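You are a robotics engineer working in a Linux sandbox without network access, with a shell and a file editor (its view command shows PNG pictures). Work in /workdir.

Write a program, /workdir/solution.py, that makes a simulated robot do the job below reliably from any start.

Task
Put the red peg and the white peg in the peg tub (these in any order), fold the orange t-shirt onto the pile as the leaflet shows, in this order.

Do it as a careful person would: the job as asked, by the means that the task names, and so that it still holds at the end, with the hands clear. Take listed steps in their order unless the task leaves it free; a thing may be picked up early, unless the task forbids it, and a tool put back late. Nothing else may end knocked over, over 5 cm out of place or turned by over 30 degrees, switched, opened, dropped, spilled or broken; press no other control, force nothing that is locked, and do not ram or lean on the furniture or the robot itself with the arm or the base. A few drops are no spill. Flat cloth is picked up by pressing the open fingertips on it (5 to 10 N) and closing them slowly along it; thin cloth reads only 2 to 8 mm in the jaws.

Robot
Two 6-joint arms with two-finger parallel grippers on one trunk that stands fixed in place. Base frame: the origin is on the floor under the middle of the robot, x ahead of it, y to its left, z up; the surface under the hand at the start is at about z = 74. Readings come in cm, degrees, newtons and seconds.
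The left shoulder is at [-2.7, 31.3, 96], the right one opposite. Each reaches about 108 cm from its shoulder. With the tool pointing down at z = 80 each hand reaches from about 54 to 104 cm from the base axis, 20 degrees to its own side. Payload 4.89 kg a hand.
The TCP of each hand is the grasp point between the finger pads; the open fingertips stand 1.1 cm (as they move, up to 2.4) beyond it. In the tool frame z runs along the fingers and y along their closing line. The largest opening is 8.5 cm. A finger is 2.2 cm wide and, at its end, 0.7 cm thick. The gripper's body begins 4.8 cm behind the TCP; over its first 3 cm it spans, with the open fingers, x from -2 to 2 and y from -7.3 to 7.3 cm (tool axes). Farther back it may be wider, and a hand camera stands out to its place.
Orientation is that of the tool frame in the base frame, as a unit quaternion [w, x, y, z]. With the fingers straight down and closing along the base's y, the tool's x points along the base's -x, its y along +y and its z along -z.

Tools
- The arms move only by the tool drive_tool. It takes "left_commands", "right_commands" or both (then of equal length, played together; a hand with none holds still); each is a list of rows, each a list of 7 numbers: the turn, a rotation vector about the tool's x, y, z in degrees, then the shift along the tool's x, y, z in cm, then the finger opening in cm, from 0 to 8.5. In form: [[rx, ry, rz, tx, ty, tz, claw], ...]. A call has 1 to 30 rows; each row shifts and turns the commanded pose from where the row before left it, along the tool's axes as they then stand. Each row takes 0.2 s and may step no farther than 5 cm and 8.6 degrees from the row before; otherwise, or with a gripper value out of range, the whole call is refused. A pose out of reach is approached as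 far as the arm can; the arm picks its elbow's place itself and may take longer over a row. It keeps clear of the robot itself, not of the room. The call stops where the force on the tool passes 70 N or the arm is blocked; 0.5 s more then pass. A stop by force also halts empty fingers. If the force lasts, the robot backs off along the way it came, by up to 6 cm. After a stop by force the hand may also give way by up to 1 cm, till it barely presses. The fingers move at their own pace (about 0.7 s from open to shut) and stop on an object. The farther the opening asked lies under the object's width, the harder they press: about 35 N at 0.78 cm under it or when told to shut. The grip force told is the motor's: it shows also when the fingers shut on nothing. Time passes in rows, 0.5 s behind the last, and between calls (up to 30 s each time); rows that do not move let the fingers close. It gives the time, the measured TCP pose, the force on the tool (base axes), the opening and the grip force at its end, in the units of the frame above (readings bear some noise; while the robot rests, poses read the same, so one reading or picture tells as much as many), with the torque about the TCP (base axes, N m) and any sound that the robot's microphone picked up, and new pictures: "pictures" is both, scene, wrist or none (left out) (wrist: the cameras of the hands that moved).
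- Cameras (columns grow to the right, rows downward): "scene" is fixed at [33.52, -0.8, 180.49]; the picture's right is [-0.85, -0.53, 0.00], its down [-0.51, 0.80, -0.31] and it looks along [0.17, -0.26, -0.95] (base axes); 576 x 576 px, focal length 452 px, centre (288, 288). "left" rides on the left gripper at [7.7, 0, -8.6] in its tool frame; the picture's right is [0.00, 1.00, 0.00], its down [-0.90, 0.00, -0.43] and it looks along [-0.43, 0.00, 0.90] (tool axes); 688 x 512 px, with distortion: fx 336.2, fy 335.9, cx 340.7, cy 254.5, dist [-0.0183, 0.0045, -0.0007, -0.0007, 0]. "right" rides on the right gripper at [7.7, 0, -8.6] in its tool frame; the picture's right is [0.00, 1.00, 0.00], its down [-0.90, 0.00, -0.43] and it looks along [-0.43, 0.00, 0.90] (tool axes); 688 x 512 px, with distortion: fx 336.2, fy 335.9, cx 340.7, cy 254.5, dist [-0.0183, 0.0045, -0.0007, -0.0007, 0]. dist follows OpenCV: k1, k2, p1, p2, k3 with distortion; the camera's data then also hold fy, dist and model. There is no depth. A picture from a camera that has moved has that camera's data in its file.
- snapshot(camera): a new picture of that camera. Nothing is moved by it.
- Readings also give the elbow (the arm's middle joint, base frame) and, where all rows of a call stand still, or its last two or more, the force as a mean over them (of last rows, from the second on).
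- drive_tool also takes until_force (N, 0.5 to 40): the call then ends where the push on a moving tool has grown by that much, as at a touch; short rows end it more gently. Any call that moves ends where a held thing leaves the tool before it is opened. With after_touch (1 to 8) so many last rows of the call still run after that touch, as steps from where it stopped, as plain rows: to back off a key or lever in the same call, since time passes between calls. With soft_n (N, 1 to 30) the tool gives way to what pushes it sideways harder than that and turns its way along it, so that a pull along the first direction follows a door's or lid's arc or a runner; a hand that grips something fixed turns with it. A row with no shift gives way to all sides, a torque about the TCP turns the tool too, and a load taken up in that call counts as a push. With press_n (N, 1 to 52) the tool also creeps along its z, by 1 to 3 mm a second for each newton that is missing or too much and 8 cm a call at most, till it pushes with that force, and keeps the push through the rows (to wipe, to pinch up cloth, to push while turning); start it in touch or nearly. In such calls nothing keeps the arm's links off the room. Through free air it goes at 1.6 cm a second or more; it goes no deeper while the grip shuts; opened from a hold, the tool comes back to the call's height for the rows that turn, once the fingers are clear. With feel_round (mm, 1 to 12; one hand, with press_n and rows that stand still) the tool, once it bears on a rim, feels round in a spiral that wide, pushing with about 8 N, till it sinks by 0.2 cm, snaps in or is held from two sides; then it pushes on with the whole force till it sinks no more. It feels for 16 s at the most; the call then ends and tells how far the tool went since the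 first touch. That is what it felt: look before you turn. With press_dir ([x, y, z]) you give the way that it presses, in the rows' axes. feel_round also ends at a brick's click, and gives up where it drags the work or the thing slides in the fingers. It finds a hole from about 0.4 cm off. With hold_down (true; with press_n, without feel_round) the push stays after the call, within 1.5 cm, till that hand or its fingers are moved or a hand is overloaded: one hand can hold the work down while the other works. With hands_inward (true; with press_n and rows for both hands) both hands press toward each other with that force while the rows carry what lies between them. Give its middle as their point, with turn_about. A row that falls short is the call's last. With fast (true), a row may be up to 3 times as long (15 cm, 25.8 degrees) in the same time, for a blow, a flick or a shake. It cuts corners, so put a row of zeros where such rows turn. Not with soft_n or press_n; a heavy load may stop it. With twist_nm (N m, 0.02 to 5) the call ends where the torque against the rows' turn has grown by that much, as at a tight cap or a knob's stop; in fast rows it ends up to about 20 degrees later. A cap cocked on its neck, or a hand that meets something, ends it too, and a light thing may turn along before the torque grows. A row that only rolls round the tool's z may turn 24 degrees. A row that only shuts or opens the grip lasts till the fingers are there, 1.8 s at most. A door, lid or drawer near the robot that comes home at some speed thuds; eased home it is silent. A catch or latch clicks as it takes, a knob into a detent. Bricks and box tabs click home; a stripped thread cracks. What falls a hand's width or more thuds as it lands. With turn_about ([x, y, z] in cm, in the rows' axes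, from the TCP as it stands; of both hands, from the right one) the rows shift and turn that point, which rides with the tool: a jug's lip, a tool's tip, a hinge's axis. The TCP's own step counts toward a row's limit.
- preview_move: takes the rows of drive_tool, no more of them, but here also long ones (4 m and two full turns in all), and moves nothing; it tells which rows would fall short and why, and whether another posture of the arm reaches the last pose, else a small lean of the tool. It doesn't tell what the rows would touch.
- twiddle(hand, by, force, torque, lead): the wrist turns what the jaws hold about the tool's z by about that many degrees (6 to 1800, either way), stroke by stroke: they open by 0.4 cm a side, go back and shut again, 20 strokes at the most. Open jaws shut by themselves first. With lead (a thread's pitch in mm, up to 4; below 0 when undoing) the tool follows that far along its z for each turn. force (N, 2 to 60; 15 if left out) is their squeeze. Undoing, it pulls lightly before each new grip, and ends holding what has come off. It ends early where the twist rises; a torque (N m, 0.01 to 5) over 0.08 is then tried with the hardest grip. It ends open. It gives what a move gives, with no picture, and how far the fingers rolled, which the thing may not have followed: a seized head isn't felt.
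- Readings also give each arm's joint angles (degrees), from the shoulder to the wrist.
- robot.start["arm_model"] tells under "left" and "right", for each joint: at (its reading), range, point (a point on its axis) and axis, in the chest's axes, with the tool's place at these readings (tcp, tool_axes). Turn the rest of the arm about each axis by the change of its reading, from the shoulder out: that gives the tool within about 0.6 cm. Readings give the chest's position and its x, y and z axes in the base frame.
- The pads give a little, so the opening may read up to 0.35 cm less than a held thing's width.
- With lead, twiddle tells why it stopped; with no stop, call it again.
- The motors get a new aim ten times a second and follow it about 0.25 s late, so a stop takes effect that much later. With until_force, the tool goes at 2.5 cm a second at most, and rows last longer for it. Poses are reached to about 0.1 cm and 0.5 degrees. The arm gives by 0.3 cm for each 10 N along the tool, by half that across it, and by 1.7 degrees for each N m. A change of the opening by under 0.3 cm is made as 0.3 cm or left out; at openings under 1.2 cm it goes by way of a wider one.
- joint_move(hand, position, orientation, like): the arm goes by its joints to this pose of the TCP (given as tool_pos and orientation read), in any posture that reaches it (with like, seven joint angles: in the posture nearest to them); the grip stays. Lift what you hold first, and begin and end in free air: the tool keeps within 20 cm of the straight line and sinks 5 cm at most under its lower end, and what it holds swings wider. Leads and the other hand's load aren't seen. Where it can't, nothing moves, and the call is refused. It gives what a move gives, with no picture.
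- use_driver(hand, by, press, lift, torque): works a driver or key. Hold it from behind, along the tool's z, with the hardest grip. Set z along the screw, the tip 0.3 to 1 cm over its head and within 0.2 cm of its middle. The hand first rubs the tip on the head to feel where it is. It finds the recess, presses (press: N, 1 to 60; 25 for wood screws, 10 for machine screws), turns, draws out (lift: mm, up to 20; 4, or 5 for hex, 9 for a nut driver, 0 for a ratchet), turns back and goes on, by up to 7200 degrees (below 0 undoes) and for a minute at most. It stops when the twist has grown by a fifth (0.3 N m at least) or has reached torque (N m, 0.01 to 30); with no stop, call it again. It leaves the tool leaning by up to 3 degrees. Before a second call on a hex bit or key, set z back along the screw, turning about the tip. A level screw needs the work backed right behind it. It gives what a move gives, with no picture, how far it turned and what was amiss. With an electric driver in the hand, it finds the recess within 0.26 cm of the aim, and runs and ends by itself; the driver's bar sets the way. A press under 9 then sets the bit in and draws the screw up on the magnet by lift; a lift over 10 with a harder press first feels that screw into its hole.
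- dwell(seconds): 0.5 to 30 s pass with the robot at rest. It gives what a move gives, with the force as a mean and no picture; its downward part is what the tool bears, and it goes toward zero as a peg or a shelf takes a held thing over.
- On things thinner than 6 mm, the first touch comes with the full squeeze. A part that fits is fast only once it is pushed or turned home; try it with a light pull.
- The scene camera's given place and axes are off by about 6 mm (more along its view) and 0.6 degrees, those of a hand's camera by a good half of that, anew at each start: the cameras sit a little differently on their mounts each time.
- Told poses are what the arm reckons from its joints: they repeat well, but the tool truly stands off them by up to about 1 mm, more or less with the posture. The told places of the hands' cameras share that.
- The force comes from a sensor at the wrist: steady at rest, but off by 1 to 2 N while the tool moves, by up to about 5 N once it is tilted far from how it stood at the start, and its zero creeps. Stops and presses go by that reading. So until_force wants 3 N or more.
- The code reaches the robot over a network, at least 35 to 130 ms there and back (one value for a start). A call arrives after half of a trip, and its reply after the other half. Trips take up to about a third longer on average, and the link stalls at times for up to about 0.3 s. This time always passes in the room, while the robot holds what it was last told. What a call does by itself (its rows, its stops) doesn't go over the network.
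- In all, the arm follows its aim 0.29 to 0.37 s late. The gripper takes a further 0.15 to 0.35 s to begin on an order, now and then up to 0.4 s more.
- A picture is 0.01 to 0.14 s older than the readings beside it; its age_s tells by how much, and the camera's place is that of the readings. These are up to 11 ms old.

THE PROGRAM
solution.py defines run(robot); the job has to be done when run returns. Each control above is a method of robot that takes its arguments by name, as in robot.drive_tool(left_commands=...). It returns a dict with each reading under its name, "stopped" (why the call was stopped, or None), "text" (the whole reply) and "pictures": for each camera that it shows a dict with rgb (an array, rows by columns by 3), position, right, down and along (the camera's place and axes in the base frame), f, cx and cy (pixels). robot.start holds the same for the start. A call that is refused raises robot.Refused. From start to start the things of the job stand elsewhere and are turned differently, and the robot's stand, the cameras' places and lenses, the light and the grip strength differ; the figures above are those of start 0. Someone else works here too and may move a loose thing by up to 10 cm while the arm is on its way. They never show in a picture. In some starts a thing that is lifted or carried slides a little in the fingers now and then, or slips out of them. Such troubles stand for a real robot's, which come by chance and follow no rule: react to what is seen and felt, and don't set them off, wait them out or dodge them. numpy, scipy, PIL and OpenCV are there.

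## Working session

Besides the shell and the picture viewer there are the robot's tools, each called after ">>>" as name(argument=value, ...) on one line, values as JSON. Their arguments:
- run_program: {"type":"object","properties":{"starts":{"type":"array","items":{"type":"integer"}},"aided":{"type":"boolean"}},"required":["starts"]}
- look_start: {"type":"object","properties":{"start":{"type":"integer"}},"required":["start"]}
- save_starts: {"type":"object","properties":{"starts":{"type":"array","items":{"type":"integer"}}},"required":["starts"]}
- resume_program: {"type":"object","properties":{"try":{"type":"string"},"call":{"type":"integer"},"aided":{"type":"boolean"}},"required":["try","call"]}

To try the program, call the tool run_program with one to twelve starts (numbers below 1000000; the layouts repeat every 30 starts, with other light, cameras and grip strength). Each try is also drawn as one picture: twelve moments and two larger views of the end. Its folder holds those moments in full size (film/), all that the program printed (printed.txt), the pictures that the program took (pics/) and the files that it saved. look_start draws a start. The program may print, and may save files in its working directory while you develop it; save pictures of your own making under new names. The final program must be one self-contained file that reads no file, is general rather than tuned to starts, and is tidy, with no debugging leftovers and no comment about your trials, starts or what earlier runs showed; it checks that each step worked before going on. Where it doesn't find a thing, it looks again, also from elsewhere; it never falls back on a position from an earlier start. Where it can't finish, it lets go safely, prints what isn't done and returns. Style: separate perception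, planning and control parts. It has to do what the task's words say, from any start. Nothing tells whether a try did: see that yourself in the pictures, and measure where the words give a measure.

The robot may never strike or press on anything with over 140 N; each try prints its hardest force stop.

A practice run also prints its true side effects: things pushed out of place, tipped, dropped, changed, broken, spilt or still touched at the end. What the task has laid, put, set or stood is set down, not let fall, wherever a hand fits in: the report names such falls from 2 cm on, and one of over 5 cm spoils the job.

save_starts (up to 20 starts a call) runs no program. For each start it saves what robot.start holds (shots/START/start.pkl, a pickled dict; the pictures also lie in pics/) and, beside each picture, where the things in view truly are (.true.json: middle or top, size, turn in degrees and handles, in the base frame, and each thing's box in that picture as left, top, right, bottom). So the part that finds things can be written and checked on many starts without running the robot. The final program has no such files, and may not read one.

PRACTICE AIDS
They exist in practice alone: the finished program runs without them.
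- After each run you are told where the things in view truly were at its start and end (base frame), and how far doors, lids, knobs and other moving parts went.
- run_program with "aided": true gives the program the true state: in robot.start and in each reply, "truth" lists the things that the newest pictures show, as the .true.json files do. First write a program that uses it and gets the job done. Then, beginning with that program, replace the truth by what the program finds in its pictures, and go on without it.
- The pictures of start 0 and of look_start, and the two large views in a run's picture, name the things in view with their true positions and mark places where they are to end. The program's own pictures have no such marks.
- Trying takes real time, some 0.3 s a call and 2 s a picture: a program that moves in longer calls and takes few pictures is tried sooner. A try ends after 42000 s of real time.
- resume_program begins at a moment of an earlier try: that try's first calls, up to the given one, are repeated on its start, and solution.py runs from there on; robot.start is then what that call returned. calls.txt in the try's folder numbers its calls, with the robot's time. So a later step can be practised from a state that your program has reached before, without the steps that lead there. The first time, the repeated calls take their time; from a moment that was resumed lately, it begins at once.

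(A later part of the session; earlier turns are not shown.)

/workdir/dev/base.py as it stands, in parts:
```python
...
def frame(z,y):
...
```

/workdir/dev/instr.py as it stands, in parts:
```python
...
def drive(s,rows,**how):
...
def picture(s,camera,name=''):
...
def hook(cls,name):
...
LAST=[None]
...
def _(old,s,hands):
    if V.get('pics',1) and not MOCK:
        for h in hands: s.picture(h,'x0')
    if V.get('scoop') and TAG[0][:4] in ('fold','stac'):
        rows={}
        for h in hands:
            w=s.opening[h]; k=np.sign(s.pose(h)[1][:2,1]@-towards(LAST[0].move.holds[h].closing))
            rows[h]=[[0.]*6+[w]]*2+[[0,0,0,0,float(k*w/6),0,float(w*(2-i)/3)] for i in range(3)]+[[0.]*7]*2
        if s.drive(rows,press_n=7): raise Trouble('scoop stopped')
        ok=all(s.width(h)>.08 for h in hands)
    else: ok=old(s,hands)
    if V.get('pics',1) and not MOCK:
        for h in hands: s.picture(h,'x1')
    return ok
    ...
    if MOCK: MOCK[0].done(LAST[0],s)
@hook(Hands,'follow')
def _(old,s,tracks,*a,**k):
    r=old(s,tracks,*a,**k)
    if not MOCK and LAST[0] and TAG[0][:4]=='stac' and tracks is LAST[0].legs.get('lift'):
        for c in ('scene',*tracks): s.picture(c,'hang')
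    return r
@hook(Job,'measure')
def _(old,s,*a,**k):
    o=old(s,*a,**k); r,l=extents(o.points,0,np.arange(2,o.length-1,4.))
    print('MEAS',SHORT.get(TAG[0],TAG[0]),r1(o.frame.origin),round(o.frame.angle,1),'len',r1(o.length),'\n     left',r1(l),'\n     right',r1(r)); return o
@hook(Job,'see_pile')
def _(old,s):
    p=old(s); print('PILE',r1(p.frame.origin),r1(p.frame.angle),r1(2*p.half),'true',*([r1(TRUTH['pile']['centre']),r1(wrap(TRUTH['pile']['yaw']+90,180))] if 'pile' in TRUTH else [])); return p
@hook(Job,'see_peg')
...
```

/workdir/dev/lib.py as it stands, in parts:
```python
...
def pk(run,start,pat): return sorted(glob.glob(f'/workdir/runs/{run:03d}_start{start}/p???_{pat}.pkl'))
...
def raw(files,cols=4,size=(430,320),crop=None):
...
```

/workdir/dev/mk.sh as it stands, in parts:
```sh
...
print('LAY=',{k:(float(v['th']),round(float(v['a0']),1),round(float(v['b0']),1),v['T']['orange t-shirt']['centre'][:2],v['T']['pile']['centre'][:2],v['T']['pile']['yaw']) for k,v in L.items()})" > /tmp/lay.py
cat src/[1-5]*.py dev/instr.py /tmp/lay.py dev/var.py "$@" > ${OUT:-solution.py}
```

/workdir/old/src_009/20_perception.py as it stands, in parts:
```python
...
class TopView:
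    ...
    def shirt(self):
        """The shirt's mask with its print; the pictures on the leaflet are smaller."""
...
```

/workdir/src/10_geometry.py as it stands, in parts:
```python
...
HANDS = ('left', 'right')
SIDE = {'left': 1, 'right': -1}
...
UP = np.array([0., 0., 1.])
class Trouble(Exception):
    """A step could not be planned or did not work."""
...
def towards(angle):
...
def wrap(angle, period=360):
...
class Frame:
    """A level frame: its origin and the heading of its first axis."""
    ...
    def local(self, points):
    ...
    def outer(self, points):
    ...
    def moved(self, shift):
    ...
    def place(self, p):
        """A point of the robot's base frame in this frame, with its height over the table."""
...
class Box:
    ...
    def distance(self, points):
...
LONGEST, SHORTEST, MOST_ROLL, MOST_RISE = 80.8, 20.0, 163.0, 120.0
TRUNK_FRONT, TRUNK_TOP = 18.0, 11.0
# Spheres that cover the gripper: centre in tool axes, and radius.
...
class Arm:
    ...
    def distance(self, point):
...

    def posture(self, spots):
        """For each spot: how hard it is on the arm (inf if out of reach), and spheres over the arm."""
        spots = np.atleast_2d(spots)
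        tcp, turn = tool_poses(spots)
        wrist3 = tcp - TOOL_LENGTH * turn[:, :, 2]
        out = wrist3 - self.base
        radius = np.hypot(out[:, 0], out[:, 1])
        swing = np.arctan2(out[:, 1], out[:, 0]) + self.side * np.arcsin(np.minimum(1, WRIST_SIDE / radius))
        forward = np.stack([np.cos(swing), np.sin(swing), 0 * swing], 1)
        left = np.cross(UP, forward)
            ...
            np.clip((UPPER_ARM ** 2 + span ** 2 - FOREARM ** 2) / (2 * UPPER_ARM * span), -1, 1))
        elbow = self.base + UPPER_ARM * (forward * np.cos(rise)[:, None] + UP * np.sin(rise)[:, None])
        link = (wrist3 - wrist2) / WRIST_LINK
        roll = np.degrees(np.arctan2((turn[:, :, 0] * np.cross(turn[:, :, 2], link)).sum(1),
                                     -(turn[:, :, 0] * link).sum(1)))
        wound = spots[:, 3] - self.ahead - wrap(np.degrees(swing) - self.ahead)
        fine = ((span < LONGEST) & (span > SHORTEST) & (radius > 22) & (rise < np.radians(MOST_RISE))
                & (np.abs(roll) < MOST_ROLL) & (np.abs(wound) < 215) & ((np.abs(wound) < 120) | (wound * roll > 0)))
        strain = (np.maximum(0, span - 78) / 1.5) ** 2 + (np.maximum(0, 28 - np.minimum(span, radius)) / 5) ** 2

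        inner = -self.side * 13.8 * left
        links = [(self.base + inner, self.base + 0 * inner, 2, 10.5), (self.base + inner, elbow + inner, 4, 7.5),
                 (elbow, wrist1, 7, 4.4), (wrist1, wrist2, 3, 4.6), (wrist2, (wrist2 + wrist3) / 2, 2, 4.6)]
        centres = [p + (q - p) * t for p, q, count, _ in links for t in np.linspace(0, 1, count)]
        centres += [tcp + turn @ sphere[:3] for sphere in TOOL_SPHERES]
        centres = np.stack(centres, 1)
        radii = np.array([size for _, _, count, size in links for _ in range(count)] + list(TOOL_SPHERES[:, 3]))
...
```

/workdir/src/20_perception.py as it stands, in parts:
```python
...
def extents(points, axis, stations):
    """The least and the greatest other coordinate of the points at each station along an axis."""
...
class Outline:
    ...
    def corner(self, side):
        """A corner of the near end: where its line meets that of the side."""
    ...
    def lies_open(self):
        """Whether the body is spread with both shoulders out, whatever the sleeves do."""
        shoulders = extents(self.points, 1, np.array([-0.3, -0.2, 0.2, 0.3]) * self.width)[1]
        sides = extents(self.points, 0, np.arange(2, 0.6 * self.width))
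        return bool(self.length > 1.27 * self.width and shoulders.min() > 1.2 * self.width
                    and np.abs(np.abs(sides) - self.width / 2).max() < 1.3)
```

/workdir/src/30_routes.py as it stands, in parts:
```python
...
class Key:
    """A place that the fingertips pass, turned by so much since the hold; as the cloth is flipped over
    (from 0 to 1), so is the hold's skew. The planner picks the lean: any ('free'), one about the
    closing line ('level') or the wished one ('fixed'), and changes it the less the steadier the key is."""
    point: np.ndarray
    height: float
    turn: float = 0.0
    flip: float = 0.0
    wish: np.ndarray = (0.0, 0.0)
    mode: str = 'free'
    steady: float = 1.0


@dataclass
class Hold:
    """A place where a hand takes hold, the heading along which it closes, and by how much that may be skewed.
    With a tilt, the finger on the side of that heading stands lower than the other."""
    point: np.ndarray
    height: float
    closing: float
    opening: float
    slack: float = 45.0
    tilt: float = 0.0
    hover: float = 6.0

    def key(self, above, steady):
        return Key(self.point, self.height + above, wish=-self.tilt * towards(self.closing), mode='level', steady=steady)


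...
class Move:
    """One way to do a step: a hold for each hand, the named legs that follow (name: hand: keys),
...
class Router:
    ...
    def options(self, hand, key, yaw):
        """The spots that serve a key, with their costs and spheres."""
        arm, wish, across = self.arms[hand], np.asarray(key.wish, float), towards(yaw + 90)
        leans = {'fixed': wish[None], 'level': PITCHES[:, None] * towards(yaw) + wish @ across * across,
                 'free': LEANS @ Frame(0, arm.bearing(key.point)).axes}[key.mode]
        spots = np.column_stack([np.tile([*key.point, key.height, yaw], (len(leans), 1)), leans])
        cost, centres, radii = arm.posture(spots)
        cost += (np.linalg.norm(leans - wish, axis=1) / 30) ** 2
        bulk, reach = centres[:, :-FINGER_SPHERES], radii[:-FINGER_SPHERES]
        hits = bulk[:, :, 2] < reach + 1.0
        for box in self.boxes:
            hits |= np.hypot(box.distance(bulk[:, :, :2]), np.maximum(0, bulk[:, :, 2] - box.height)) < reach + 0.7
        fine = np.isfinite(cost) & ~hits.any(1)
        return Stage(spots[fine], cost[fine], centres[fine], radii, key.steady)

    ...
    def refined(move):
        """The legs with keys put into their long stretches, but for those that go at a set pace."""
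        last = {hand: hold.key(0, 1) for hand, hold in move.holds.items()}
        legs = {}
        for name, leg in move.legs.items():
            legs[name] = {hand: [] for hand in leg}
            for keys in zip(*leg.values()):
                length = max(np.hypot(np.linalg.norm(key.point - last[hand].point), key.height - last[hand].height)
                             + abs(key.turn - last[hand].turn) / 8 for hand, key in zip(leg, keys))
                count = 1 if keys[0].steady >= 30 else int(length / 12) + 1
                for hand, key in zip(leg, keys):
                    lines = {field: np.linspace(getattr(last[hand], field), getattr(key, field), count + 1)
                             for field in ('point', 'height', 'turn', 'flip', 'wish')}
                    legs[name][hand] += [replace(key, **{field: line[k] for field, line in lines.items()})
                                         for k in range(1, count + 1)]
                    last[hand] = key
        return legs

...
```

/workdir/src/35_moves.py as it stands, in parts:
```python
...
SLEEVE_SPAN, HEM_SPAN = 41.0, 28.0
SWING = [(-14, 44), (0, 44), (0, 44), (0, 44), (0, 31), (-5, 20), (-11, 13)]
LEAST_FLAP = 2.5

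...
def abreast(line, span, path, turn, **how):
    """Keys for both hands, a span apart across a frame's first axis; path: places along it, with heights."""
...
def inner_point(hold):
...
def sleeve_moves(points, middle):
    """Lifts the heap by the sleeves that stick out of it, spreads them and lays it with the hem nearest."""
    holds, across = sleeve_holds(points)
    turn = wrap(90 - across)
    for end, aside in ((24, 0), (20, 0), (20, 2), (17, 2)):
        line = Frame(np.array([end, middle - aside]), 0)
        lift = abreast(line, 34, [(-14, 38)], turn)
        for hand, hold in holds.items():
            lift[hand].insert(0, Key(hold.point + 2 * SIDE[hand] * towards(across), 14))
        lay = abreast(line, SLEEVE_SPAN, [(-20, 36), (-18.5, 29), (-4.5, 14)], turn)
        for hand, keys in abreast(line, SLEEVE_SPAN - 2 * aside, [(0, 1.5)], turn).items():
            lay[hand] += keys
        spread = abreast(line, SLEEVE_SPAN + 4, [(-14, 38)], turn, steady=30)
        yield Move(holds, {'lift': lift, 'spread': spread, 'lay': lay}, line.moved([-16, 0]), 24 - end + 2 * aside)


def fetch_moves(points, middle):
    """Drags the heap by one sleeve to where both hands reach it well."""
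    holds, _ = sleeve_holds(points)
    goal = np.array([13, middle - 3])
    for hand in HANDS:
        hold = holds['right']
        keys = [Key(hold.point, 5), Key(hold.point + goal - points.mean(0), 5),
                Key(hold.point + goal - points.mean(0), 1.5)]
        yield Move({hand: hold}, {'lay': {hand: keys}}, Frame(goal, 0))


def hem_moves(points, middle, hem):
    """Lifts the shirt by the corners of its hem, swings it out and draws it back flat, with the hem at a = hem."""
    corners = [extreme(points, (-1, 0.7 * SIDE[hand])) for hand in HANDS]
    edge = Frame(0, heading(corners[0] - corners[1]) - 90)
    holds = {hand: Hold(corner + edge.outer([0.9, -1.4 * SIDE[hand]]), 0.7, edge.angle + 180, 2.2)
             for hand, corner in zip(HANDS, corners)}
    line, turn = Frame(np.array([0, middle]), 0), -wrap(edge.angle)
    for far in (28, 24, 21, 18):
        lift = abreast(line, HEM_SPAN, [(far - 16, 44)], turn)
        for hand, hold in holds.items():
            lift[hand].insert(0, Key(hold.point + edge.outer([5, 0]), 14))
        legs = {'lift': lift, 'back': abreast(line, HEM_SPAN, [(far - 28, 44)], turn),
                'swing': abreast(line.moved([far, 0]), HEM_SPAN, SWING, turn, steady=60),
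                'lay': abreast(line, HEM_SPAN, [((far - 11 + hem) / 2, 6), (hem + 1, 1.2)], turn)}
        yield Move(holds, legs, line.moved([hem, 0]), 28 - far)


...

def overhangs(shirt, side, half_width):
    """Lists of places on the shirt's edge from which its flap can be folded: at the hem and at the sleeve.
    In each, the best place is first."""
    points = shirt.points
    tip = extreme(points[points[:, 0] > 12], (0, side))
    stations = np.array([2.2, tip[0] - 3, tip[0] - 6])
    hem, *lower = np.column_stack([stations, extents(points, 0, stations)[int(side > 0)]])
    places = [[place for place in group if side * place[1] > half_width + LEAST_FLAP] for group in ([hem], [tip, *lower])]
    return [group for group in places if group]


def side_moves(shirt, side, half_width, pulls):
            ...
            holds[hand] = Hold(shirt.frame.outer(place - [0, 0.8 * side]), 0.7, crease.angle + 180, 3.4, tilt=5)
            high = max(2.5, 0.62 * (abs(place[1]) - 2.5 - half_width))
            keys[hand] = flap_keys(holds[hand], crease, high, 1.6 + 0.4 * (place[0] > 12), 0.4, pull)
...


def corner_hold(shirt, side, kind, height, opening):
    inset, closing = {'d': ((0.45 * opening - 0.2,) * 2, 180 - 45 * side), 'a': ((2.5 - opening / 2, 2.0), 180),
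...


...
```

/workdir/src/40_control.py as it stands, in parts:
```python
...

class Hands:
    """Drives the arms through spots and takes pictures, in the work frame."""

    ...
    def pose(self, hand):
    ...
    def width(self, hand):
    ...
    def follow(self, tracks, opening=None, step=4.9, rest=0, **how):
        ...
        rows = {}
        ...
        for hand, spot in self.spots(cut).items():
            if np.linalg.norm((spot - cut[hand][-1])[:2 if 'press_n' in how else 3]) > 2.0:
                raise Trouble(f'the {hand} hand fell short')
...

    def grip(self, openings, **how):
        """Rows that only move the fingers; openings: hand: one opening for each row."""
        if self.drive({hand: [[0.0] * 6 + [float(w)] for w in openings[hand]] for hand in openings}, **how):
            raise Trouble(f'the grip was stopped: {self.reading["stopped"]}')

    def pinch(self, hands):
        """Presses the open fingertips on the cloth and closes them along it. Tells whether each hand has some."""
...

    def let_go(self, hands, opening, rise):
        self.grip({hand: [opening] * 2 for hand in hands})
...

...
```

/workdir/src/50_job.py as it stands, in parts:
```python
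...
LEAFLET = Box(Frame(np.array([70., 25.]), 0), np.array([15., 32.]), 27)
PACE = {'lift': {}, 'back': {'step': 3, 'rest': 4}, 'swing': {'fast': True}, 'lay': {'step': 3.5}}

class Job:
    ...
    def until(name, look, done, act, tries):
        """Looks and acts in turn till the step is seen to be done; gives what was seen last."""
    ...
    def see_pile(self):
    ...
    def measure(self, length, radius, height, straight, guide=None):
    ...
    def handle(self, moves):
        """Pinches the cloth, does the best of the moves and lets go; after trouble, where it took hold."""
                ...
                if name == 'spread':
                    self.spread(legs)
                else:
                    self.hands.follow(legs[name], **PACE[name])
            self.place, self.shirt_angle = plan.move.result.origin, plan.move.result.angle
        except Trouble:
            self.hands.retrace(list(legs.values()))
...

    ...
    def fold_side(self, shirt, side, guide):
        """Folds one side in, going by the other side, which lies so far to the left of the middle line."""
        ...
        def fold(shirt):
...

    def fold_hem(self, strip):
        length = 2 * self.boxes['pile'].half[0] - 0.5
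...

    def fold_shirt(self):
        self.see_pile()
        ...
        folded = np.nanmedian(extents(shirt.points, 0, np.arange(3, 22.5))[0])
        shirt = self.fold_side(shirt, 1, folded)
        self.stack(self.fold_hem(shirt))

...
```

View /tmp/s.png

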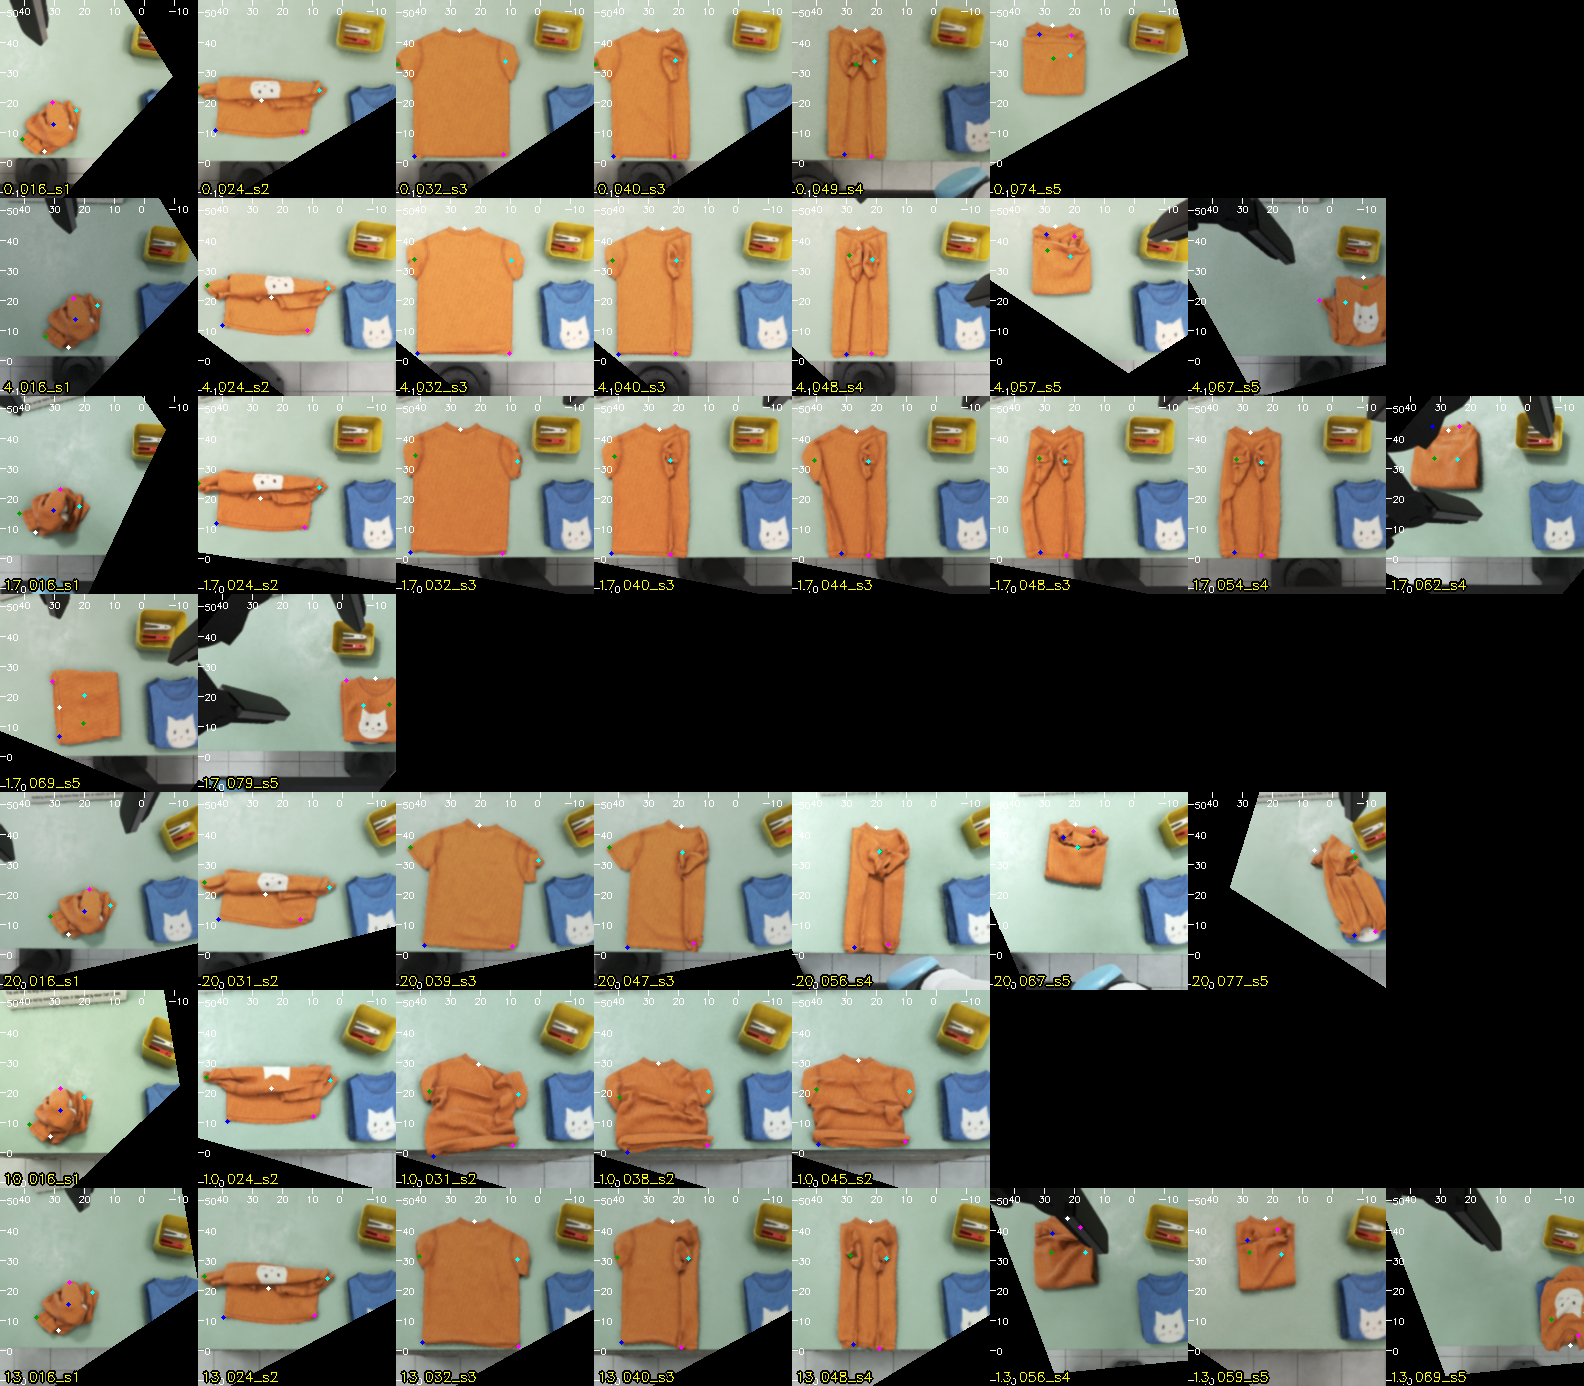

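```bash
cd /workdir; grep -h -B1 "press_n" runs/010_start{0,17,4,13}/log.txt | grep -v "picture\|^--\|truth" | cut -c1-260 | head -60; grep -h "MEAS s5" -A2 runs/010_start{0,17,4,13}/log.txt | head -30; grep -h "LAYOUT" runs/010_start*/log.txt | cut -c1-200
```

```text
  t=102.1 real=801 n=5 {'press_n': 7}  l:[6.9, 39.4, 0.3, -61.6, 0.0, -0.2] w=0.52 F=[-0.5, 0.8, 5.8] r:[17.1, 23.0, 0.5, 117.9, -0.1, 0.5] w=0.59 F=[-0.7, -0.1, 7.2]
  t=138.7 real=1749 n=5 {'press_n': 7}  l:[11.3, 40.1, 0.2, -91.3, 0.4, -0.2] w=0.29 F=[0.2, -0.7, 6.6] r:[10.6, 13.6, 0.3, 88.8, -0.0, -7.9] w=0.23 F=[0.8, 1.5, 6.1]
  t=170.2 real=2199 n=7 {'press_n': 7}  l:[4.0, 13.0, 0.1, 0.3, -11.9, 4.6] w=0.23 F=[0.3, -2.3, 7.1] r:[33.8, 10.1, 0.5, 0.6, -0.0, 5.0] w=0.2 F=[-0.5, -1.5, 4.7]
  t=193.8 real=2486 n=7 {'press_n': 7}  l:[3.8, 39.2, 0.2, 0.5, 0.1, -5.2] w=0.29 F=[0.2, 3.4, 9.3] r:[33.3, 45.4, 0.4, 0.6, 0.1, -5.0] w=0.23 F=[-0.1, 2.0, 6.1]
  t=222.0 real=2798 n=7 {'press_n': 7}  l:[4.2, 34.1, 0.7, -90.3, 4.9, -16.1] w=0.16 F=[-0.5, 2.8, 4.4] r:[3.8, 19.0, 0.6, 89.6, 4.7, -16.1] w=0.23 F=[0.0, 1.0, 2.2]
  t=248.4 real=3134 n=2   l:[33.8, 26.4, 3.0, -85.4, 0.1, -0.1] w=8.51 F=[-0.3, -0.1, -0.1]
  t=249.6 real=3138 n=2 {'press_n': 4}  l:[33.8, 26.4, 2.7, -85.4, 0.1, -0.1] w=8.51 F=[0.2, 0.2, 0.3]
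  t=255.3 real=3178 n=24 {'press_n': 4}  l:[14.7, 26.4, -1.3, 90.1, -0.2, 0.3] w=8.51 F=[-0.1, -0.1, 0.3]
  t=296.9 real=3411 n=7 {'press_n': 7}  l:[41.4, 35.1, 0.7, -84.6, -5.0, -0.5] w=0.16 F=[0.3, 0.0, 6.2] r:[41.5, 19.1, 0.7, 95.6, -4.7, -0.7] w=0.0 F=[0.6, 0.6, 3.8]
  t=337.8 real=3759 n=7 {'press_n': 7}  l:[41.8, 34.0, 0.6, -87.3, -5.1, -0.7] w=0.2 F=[-0.1, -0.1, 3.4] r:[41.4, 19.4, 0.7, 92.1, -4.7, -0.1] w=0.0 F=[0.5, 0.2, 2.5]
  t=110.5 real=530 n=5 {'press_n': 7}  l:[14.6, 40.6, 0.2, 97.6, 1.0, -3.5] w=0.48 F=[-2.2, -1.1, 10.7] r:[17.8, 21.6, 0.5, 97.4, 0.2, -0.1] w=0.52 F=[0.9, 0.7, 6.8]
  t=148.9 real=1421 n=5 {'press_n': 7}  l:[12.5, 39.9, 0.2, 87.2, -0.3, -12.0] w=0.23 F=[-1.7, -2.0, 10.2] r:[11.4, 13.1, 0.3, 87.2, 0.2, -0.0] w=0.4 F=[0.3, 1.0, 7.2]
  t=191.9 real=2298 n=5 {'press_n': 7}  l:[2.8, 12.2, 0.1, -2.7, -11.4, 5.4] w=0.29 F=[0.9, 0.2, 10.8] r:[31.8, 7.2, 0.3, -2.5, -3.5, 5.7] w=0.44 F=[-0.6, 0.2, 7.3]
  t=246.6 real=2850 n=5 {'press_n': 7}  l:[3.3, 41.2, 0.1, -2.7, -23.6, -3.9] w=0.23 F=[-0.1, -1.1, 1.5]
  t=267.3 real=3194 n=5 {'press_n': 7}  l:[33.9, 43.8, 0.3, -1.1, -0.0, -4.7] w=0.44 F=[-0.6, -0.4, 7.7]
  t=290.6 real=3647 n=5 {'press_n': 7}  l:[17.3, 36.8, 0.3, -2.1, -4.1, -5.0] w=0.52 F=[0.4, -0.7, 7.0]
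  t=328.4 real=3991 n=5 {'press_n': 7}  l:[1.6, 35.8, 0.3, 43.1, -20.0, -25.5] w=0.33 F=[0.4, -1.9, 9.1] r:[0.9, 20.0, 0.2, 133.3, -15.2, 24.2] w=0.2 F=[1.4, 0.4, 7.6]
  t=362.0 real=4371 n=5 {'press_n': 7}  l:[24.0, 35.7, 0.9, -90.2, 4.9, 0.1] w=0.75 F=[-0.1, -0.9, 6.1] r:[23.7, 18.8, 0.8, 90.0, 5.3, 0.2] w=0.68 F=[0.2, -0.2, 6.6]
  t=411.7 real=5240 n=5 {'press_n': 7}  l:[26.0, 9.9, 0.5, 3.0, -8.2, 5.2] w=0.64 F=[0.6, 1.4, 7.3] r:[9.1, 9.1, 0.9, 3.0, 7.8, 5.8] w=0.64 F=[0.2, 1.4, 6.9]
  t=99.2 real=756 n=5 {'press_n': 7}  l:[7.8, 31.7, 0.2, -60.3, -0.2, -0.1] w=0.51 F=[-0.1, 1.0, 6.0] r:[18.4, 16.0, 0.5, 120.1, 0.4, 0.2] w=0.67 F=[0.2, 0.9, 7.1]
  t=133.8 real=1616 n=5 {'press_n': 7}  l:[12.3, 37.7, 0.2, -95.0, 0.4, 0.2] w=0.26 F=[-0.2, -0.6, 7.6] r:[10.2, 12.2, 0.3, 85.2, 0.3, -0.2] w=0.32 F=[-0.6, 0.5, 6.0]
  t=170.7 real=2271 n=5 {'press_n': 7}  l:[4.2, 10.3, 0.1, -0.6, 0.1, 5.2] w=0.7 F=[-0.9, 1.5, 7.0] r:[33.0, 6.6, 0.4, -0.8, 0.3, 4.9] w=0.51 F=[0.4, 1.2, 6.8]
  t=204.8 real=2904 n=5 {'press_n': 7}  l:[4.2, 39.5, 0.1, 0.2, -4.0, -5.5] w=0.29 F=[0.9, -0.9, 6.7] r:[35.3, 43.5, 0.3, -0.2, 4.2, -4.9] w=0.61 F=[0.2, -1.3, 7.2]
  t=241.8 real=3497 n=5 {'press_n': 7}  l:[2.6, 33.1, 0.3, -135.9, 3.7, -3.6] w=0.77 F=[1.6, -1.4, 6.8] r:[3.2, 17.9, 0.3, 134.4, 3.9, 3.6] w=0.38 F=[0.8, 1.1, 7.4]
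  t=308.6 real=4151 n=5 {'press_n': 7}  l:[24.1, 16.6, 0.5, -43.1, -13.6, 20.2] w=0.61 F=[0.6, 2.7, 8.7] r:[24.0, 32.8, 0.6, -123.0, 19.6, 20.4] w=0.38 F=[0.7, -1.8, 6.8]
  t=95.3 real=708 n=5 {'press_n': 7}  l:[10.9, 34.5, 0.2, -66.3, 0.5, -0.1] w=0.44 F=[-0.5, 1.0, 6.5] r:[19.6, 17.6, 0.5, 113.2, 0.3, -0.0] w=0.65 F=[0.8, 0.8, 6.7]
  t=130.3 real=1694 n=5 {'press_n': 7}  l:[12.3, 37.6, 0.2, -91.6, 0.5, -0.0] w=0.41 F=[-0.4, 0.1, 7.7] r:[11.7, 11.5, 0.3, 88.5, 0.4, -0.1] w=0.37 F=[-1.0, -0.3, 7.1]
  t=163.1 real=2188 n=7 {'press_n': 7}  l:[3.8, 9.6, 0.2, -1.8, 0.2, 4.7] w=0.24 F=[-0.1, -0.4, 5.7] r:[29.7, 6.4, 0.4, -2.1, 0.3, 4.9] w=0.31 F=[0.4, -1.6, 4.8]
  t=190.6 real=2528 n=7 {'press_n': 7}  r:[3.6, 36.6, 0.3, 0.3, 0.4, -4.9] w=0.24 F=[-0.8, -1.2, 7.3] l:[33.3, 38.6, 0.3, 0.8, 8.2, -5.0] w=0.48 F=[-0.5, 2.0, 5.0]
  t=214.5 real=2837 n=7 {'press_n': 7}  l:[3.4, 30.4, 0.5, -91.3, 5.1, -3.7] w=0.17 F=[-0.3, 0.4, 4.5] r:[2.5, 15.9, 0.4, 88.9, 5.4, 3.7] w=0.27 F=[-1.6, -0.9, 7.3]
  t=240.6 real=3170 n=2   l:[32.9, 22.2, 3.0, -178.7, 16.0, 0.3] w=8.53 F=[-0.1, -0.3, 0.0]
  t=241.8 real=3189 n=2 {'press_n': 7}  l:[33.0, 22.2, 2.4, -178.7, 16.0, 0.3] w=8.53 F=[0.4, 0.3, 1.0]
  t=247.4 real=3303 n=24 {'press_n': 7}  l:[15.2, 22.7, -1.3, -0.2, -11.7, -0.1] w=8.57 F=[-1.5, -0.6, 8.1]
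  t=277.4 real=3540 n=7 {'press_n': 7}  l:[39.6, 29.0, 0.5, -42.6, 14.0, -20.1] w=0.31 F=[-0.6, 1.4, 1.4] r:[39.8, 16.5, 0.5, 47.6, 12.7, 21.2] w=0.41 F=[-0.1, -0.2, 6.7]
MEAS s5 [44.6, 27.4] 185.4 len 22.3 
     left [9.2, 9.9, 9.9, 9.9, 9.7] 
     right [-9.9, -10.0, -10.0, -9.8, -10.0]
--
MEAS s5 [44.5, 27.0] 182.4 len 22.4 
     left [9.4, 10.1, 9.9, 9.9, 9.8] 
     right [-8.8, -10.2, -9.9, -9.9, -9.9]
--
MEAS s5 [45.1, 26.7] 179.6 len 22.5 
     left [9.4, 10.1, 10.1, 9.9, 9.8] 
     right [-9.0, -10.1, -9.9, -9.9, -9.8]
--
MEAS s5 [17.4, 8.6] 93.1 len 21.9 
     left [10.3, 10.9, 11.6, 11.8, 12.0] 
     right [-10.6, -11.0, -11.2, -12.0, -12.0]
--
MEAS s5 [4.9, -10.5] -0.1 len 21.4 
     left [9.9, 10.2, 10.8, 11.0, 11.0] 
     right [-10.3, -10.2, -10.4, -11.2, -10.6]
--
MEAS s5 [22.3, 24.1] 1.9 len 22.8 
     left [9.9, 9.5, 9.4, 9.3, 8.9] 
     right [-9.0, -9.5, -9.4, -9.4, -7.5]
--
MEAS s5 [5.4, -9.5] 1.5 len 22.7 
     left [9.2, 9.7, 10.4, 12.5, 7.6] 
     right [-9.0, -9.7, -10.6, -11.3, -10.8]
--
MEAS s5 [42.9, 22.8] 182.5 len 23.1 
     left [9.6, 9.4, 9.3, 9.1, 9.3, 7.9] 
LAYOUT 0 {'up': 'a', 'spin': 1, 'tr': 'a', 'scoop': 1, 'spinclose': (0,)} frame 0.5 arms [[-18.9, 81.4], [-19.6, -2.6]]
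LAYOUT 1 {'up': 'e', 'spin': 2, 'tr': 'a'} frame -45.0 arms [[-56.1, -16.6], [3.3, -76.0]]
LAYOUT 10 {'up': 'd', 'arc': 11, 'spin': 1, 'tr': 'a', 'press': 7, 'spinclose': (0,)} frame 0.0 arms [[-54.6, 48.4], [-54.6, -35.6]]
LAYOUT 12 {'up': 'e', 'spin': 2, 'tr': 'd', 'trmirror': 0, 'lean': 0} frame -0.5 arms [[-44.2, 44.6], [-43.4, -39.4]]
LAYOUT 13 {'up': 'a', 'spin': 1, 'tr': 'd', 'trmirror': 0, 'scoop': 1, 'spinclose': (90,), 'press': 7} frame 0.0 arms [[-49.7, 67.0], [-49.7, -17.0]]
LAYOUT 17 {'up': 'd', 'mirror': 0, 'spin': 2, 'tr': 'a'} frame 0.0 arms [[-20.2, 34.2], [-20.2, -49.8]]
LAYOUT 2 {'up': 'd', 'spin': 1, 'tr': 'a'} frame -45.0 arms [[-61.1, -27.0], [-1.7, -86.3]]
LAYOUT 20 {'up': 'e', 'spin': 1, 'tr': 'd', 'spinclose': (90,)} frame 0.5 arms [[-18.8, 96.4], [-19.6, 12.4]]
LAYOUT 25 {'up': 'a', 'spin': 1, 'tr': 'b', 'scoop': 1} frame -45.0 arms [[-65.5, -16.0], [-6.1, -75.4]]
LAYOUT 29 {'up': 'd', 'arc': 7, 'spin': 1, 'tr': 'e', 'press': 3} frame -45.5 arms [[-55.8, -9.8], [4.1, -68.7]]
LAYOUT 4 {'up': 'd', 'tr': 'd'} frame 0.0 arms [[-25.5, 64.3], [-25.5, -19.7]]
LAYOUT 6 {'up': 'b', 'spin': 1, 'tr': 'd', 'trmirror': 0, 'scoop': 1, 'lean': 40, 'press': 2.5, 'spinclose': (0,)} frame 0.5 arms [[-19.2, 63.5], [-19.9, -20.5]]
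```

```bash
cd /workdir; cat > /tmp/a.py <<'E'
from lib import *
fs=[pk(10,0,'s5_*')[0],pk(10,4,'s5_*')[0],pk(10,17,'s5_*')[0],pk(10,17,'s5_*')[-1]]
raw(fs,2,(688,512))
E
dev/py /tmp/a.py
```

```text
(no output)
```

View /tmp/s.png

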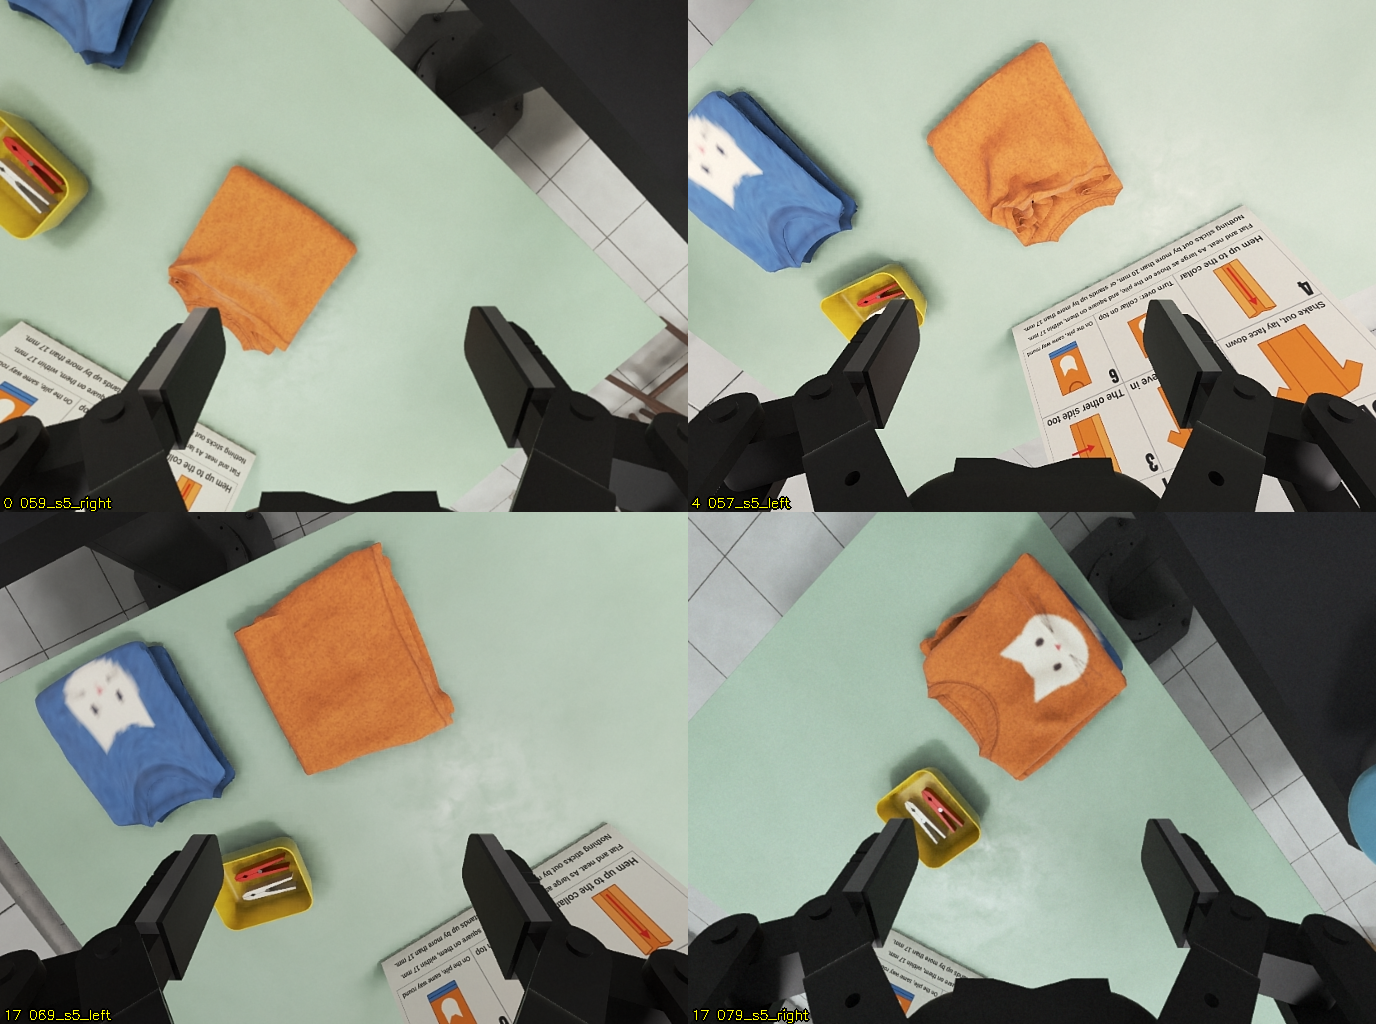

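```bash
cd /workdir; python3 - <<'E'
import re
def sub(f,a,b,n=1):
    s=open(f).read(); assert s.count(a)>=1,(f,a); open(f,'w').write(s.replace(a,b) if n==0 else s.replace(a,b,n))
def between(f,a,b,new):
    s=open(f).read(); i=s.index(a); j=s.index(b,i) if b else len(s); open(f,'w').write(s[:i]+new+s[j:])
G,P,R,M,C,J=['src/'+x for x in ('10_geometry.py','20_perception.py','30_routes.py','35_moves.py','40_control.py','50_job.py')]
sub(G,'''    def posture(self, spots):
        """For each spot: how hard it is on the arm (inf if out of reach), and spheres over the arm."""''','''    def posture(self, spots, easy=EASY_SPAN):
        """For each spot: how hard it is on the arm (inf if out of reach), and spheres over the arm."""''')
sub(G,'span - 78','span - easy')
sub(G,'TRUNK_FRONT, TRUNK_TOP =','EASY_SPAN, FAST_SPAN = 78.0, 73.0\nTRUNK_FRONT, TRUNK_TOP =')
sub(R,'''    steady: float = 1.0

''','''    steady: float = 1.0
    fast: bool = False

''')
sub(R,'cost, centres, radii = arm.posture(spots)','cost, centres, radii = arm.posture(spots, FAST_SPAN if key.fast else EASY_SPAN)')
sub(R,'count = 1 if keys[0].steady >= 30 else','count = 1 if keys[0].fast or keys[0].steady >= 30 else')
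sub(R,'''    With a tilt, the finger on the side of that heading stands lower than the other."""''','''    With a tilt, the finger on the side of that heading stands lower than the other; with a scoop,
    that finger makes all the way as they close."""''')
sub(R,'''    hover: float = 6.0
''','''    scoop: bool = False
    hover: float = 6.0
''')

between(M,'SWING = [','LEAST_FLAP','''# The hands' way in a swing, from their farthest place, with heights: a plain one, and one with a backswing.
PLAIN_SWING = [(-28, 44), (-14, 44), (0, 44), (0, 44), (0, 33), (0, 19), (-3, 9)]
JERK_SWING = [(-26, 46), (-13, 41), (0, 37), (0, 47), (0, 36), (0, 22), (-3, 10)]
LONG_SWING = [(0, 44), (-12, 41), (-24, 41), (-24, 48), (-12, 41), (0, 36), (0, 45), (0, 33), (0, 19), (-3, 9)]
''')
between(M,'''        line = Frame(np.array([end, middle - aside]), 0)''','def fetch_moves','''        line = Frame(np.array([0, middle - aside]), 0)
        lift = abreast(line, 34, [(end - 14, 38)], turn)
        for hand, hold in holds.items():
            lift[hand].insert(0, Key(hold.point + 2 * SIDE[hand] * towards(across), 14))
        lay = abreast(line, SLEEVE_SPAN, [(4, 36), (5.5, 29), (0.75 * end + 1.5, 14.5)], turn)
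        for hand, keys in abreast(line, SLEEVE_SPAN - 2 * aside, [(end, 1.5)], turn).items():
            lay[hand] += keys
        spread = abreast(line, SLEEVE_SPAN + 4, [(end - 14, 38)], turn, steady=30)
        yield Move(holds, {'lift': lift, 'spread': spread, 'lay': lay}, line.moved([end - 16, 0]), 24 - end + 2 * aside)


''')
between(M,'''    holds = {hand: Hold(corner + edge.outer([0.9''','def overhangs','''    holds = {hand: Hold(np.maximum(corner + edge.outer([0.9, -1.4 * SIDE[hand]]), [1.8, -np.inf]), 0.7,
                        edge.angle + 180, 2.2) for hand, corner in zip(HANDS, corners)}
    line, turn = Frame(np.array([0, middle]), 0), -wrap(edge.angle)
    plain = JERK_SWING if V.get('jerk') else PLAIN_SWING
    for far, path, penalty in ((28, plain, 0), (25, plain, 10), (24, LONG_SWING, 14), (21, LONG_SWING, 24),
                               (18, LONG_SWING, 45), (15, LONG_SWING, 80)):
        if far > V.get('far', 99):
            continue
        ahead = line.moved([far, 0])
        lift = abreast(line, HEM_SPAN, [(12, 44)], turn)
        for hand, hold in holds.items():
            lift[hand].insert(0, Key(hold.point + edge.outer([5, 0]), 14))
        legs = {'lift': lift, 'back': abreast(ahead, HEM_SPAN, path[:1], turn),
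                'swing': abreast(ahead, HEM_SPAN, path[1:], turn, steady=100, fast=True),
                'lay': abreast(line, HEM_SPAN, [((far - 3 + hem) / 2, 5), (hem + 1, 1.2)], turn)}
        yield Move(holds, legs, line.moved([hem, 0]), penalty)


def flap_keys(hold, crease, high, end, loss, pull=0.0):
    """Keys that take a hold over a crease, given as a frame on it that heads the way of the fold.
    With a pull, the cloth is first dragged so far the other way, and the crease with it."""
    start = crease.local(inner_point(hold)) - [pull, 0]
    goal = np.array([-start[0] - 2 * pull - loss, start[1]])
    lean = -25 * towards(crease.angle)
    keys = []
    if pull:
        lifted = 1.25 * high
        slack = 0.55 * lifted - 1
        keys += [Key(crease.outer(start + [pull + 1.5, 0]), 5, wish=-lean / 3, steady=2),
                 Key(crease.outer(start + [slack, 0]), lifted, steady=2)]
    for angle in np.radians([50, 90, 130, 180][bool(pull):]):
        part = (1 - np.cos(angle)) / 2
        keys.append(Key(crease.outer(start + part * (goal - start)), 0.8 + part * (end - 0.8) + high * np.sin(angle),
                        0, part, -lean * np.cos(angle), steady=2))
    return keys


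def wiped(keys, way):
    """The key at which the opened fingers have stroked the end of the cloth flat."""
    return [replace(keys[-1], point=keys[-1].point + way, steady=30)]


''')
between(M,'''            high = max(2.5, 0.62''','def corner_hold','''            high = max(2.5 + 3.5 * (pull > 0), 0.62 * (abs(place[1]) - 2.5 - half_width))
            keys[hand] = flap_keys(holds[hand], crease, high, 1.6 + 0.4 * (place[0] > 12), 0.4, pull)
        legs = {'lay': keys}
        if V.get('sidewipe'):
            legs['wipe'] = {hand: wiped(keys[hand], 3 * towards(crease.angle)) for hand in keys}
        yield Move(holds, legs, shirt.frame.moved(-pull * towards(crease.angle)),
                   penalty + pull + 12 * sum(rank for rank, _ in places))


''')
between(M,'def corner_hold',None,'''def corner_hold(shirt, side, kind, height, opening, scoop):
    deep = V.get('deep', 2.5)
    inset, closing = {'d': ((0.45 * opening - 0.2,) * 2, 180 - 45 * side), 'a': ((deep - opening / 2, 2.0), 180)}[kind]
    return Hold(shirt.frame.outer(shirt.corner(side) + np.multiply(inset, [1, -side])), height,
                shirt.frame.angle + closing, opening, slack=30, tilt=5, scoop=scoop)


def hem_up_moves(shirt, length, goal):
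    """Folds the hem up to the collar, so that the packet is so long, and draws its fold to a = goal."""
    holds = {hand: corner_hold(shirt, SIDE[hand], V.get('up', 'a'), 1.0, 3.4, V.get('upscoop', 1)) for hand in HANDS}
    crease = Frame(shirt.frame.outer([shirt.length - length, 0]), shirt.frame.angle)
    wanted, way = max(0.0, crease.origin[0] - goal), towards(crease.angle)
    for share in V.get('shares', (1, 0.7, 0)):
        pull = share * wanted
        keys = {hand: flap_keys(hold, crease, 9 + 0.35 * pull, 2.6, V.get('loss', 0.5), pull) for hand, hold in holds.items()}
        yield Move(holds, {'lay': keys, 'wipe': {hand: wiped(keys[hand], 3.5 * way) for hand in HANDS}},
                   crease.moved(-pull * way), 2 * (wanted - pull))


def stack_moves(packet, pile):
    """Turns the packet over like a page, by its left edge, and draws it onto the pile."""
    goal = Frame(pile.frame.outer([-packet.length / 2, 0]), pile.frame.angle)
    turn = wrap(goal.angle - packet.frame.angle)
    inset, tilt, apex, opening = V.get('inset', 3.2), V.get('tilt', 14), V.get('apex', 15), V.get('open', 4.6)
    left = towards(goal.angle + 90)
    choices = [({hand: V.get('at', 0.52) * packet.length}, 30 * V.get('two', 0)) for hand in HANDS]
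    if V.get('two'):
        choices += [(dict(zip(order, (3, packet.length - 6))), 0) for order in (HANDS, HANDS[::-1])]
    for stations, penalty in choices:
        holds, keys = {}, {}
        for hand, along in stations.items():
            right_edge, left_edge = extents(packet.points, 0, [along])[:, 0]
            grip = left_edge - inset
            holds[hand] = Hold(packet.frame.outer([along, grip + opening / 2 * np.cos(np.radians(tilt))]),
                               0.6 + (opening / 2 + 0.7) * np.sin(np.radians(tilt)), packet.frame.angle + 90, opening,
                               slack=10, tilt=tilt, scoop=V.get('scoop', 1))
            radius = grip - right_edge
            hinge = goal.local(packet.frame.outer([packet.length / 2, right_edge]))[1]
            if V.get('carry'):
                hinge, apex = min(hinge, pile.half[1] + 3), radius + 4
            path = [(packet.frame.outer([along, right_edge + radius * np.cos(angle)]), 1 + min(apex - 1, radius) * np.sin(angle), 0, flip)
                    for angle, flip in zip(np.radians([35, 65]), (0.2, 0.35))]
            path += [(packet.frame.outer([along, right_edge]), apex, 0, 0.5), (goal.outer([along, hinge]), apex, turn, 0.5),
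                     (goal.outer([along, hinge - 0.42 * radius]), min(apex - 1, 0.9 * radius), turn, 0.65),
                     (goal.outer([along, 4.5 - grip]), pile.height + 6.5, turn, 0.9),
                     (goal.outer([along, -grip]), pile.height + 1.9, turn, 1)]
            keys[hand] = [Key(point, height, by, flip, (flip * (tilt + V.get('out', 28)) - tilt) * left, 'level', 25)
                          for point, height, by, flip in path]
        yield Move(holds, {'lay': keys, 'wipe': {hand: wiped(keys[hand], -4 * left) for hand in keys}}, goal, penalty)
''')

between(C,'    def pinch(','    def let_go','''    def pinch(self, holds):
        """Presses the open fingertips on the cloth and closes them along it. Tells whether each hand has some."""
        rows = {}
        for hand, hold in holds.items():
            slope = np.sin(np.radians(hold.tilt)) * UP
            way = -self.pose(hand)[1].T @ (np.append(hold.scoop * towards(hold.closing), 0) + slope) * hold.opening / 2
            rows[hand] = [[0.0] * 3 + list(map(float, way * share)) + [hold.opening * left] for share, left in PINCH]
        if self.drive(rows, press_n=7):
            raise Trouble(f'the pinch was stopped: {self.reading["stopped"]}')
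        return all(self.width(hand) > 0.08 for hand in holds)

''')
sub(C,'class Hands:','''# The rows of a pinch: the share of the tool's way that each makes, and the part of the opening that it leaves.
PINCH = [(0, 1.0)] * 3 + [(0.07, 0.75), (0.22, 0.5), (0.25, 0.25), (0.25, 0.0), (0.21, 0.0), (0, 0.0)]


class Hands:''')
sub(C,'''    def grip(self, openings, **how):''','''    def grip(self, openings):''')
sub(C,'''for hand in openings}, **how):''','''for hand in openings}):''')
sub(C,"[:2 if 'press_n' in how else 3]","[:3]")
sub(J,"'lay': {'step': 3.5}}","'lay': {'step': 3.5},\n        'wipe': {'step': 1.5}}")
sub(J,'''                    self.spread(legs)
                else:
''','''                    self.spread(legs)
                else:
                    if name == 'wipe':
                        self.hands.grip({hand: [2.5] * 2 for hand in holds})
''')
between(J,'    def fold_hem','    def fold_shirt','''    def fold_hem(self):
        pile = self.boxes['pile']
        length, goal = 2 * pile.half[0] - V.get('short', 1.0), pile.frame.origin[0] - pile.half[0] + 1
        return self.until('folding the hem up', lambda: self.measure(length + 8, 24, 1.2, 35),
                          lambda shirt: shirt.length < length + 5,
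                          lambda shirt: self.handle(hem_up_moves(shirt, length, goal)), 2)

    def stack(self, packet):
        pile = self.see_pile()

        def see():
            on_pile = pile.distance(self.place + 11 * towards(self.shirt_angle)) == 0
            return self.measure(packet.length, 18, 1.5 + pile.height * on_pile, 20)

        def on_pile(shirt):
            return pile.distance(shirt.frame.outer([shirt.length / 2, 0])) == 0

        self.until('stacking the shirt', see, on_pile, lambda shirt: self.handle(stack_moves(shirt, pile)), 2)

''')
sub(J,'''        shirt = self.fold_side(shirt, 1, folded)
        self.stack(self.fold_hem(shirt))''','''        self.fold_side(shirt, 1, folded)
        self.stack(self.fold_hem())''')
sub(P,'self.length > 1.27 * self.width and shoulders.min() > 1.2 * self.width','self.length > 1.3 * self.width and shoulders.min() > 1.22 * self.width')

I='dev/instr.py'
between(I,"    if V.get('scoop') and TAG","    if V.get('pics',1) and not MOCK:\n        for h in hands: s.picture(h,'x1')","    ok=old(s,hands)\n")
between(I,"@hook(Hands,'follow')","@hook(Job,'measure')",'''@hook(Hands,'follow')
def _(old,s,tracks,*a,**k):
    if not MOCK and LAST[0] and TAG[0][:4] in ('stac','fold') and tracks is LAST[0].legs.get('lay') and (TAG[0][:4]=='stac' and V.get('film',1) or TAG[0]=='folding the hem up' and V.get('film4',1)):
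        n=len(next(iter(tracks.values()))); cuts=[0,*([3,n-3,n-1] if TAG[0][:4]=='stac' else [n-4]),n]
        for i,j in zip(cuts,cuts[1:]):
            if j>i: r=old(s,{h:t[i:j] for h,t in tracks.items()},*a,**k)
            if j<n:
                for c in ('scene',*list(tracks)[:1]): s.picture(c,'hang')
        return r
    r=old(s,tracks,*a,**k)
    if not MOCK and LAST[0] and tracks is LAST[0].legs.get('swing'): s.picture('scene','swing'); s.picture('left','swing')
    return r
''')
E
grep -n "patch(" src/*.py
```

```text
src/20_perception.py:67:    def patch(self, colour, least):
src/20_perception.py:114:    masks = [view.patch(colour, 120) for colour in ('blue', 'orange')]
src/20_perception.py:160:    mask = view.patch(colour, least)
src/20_perception.py:181:    mask = view.patch('yellow', 25)
src/20_perception.py:211:    mask = view.patch('orange', 150)
src/20_perception.py:217:    mask = view.patch('orange', 150)
```

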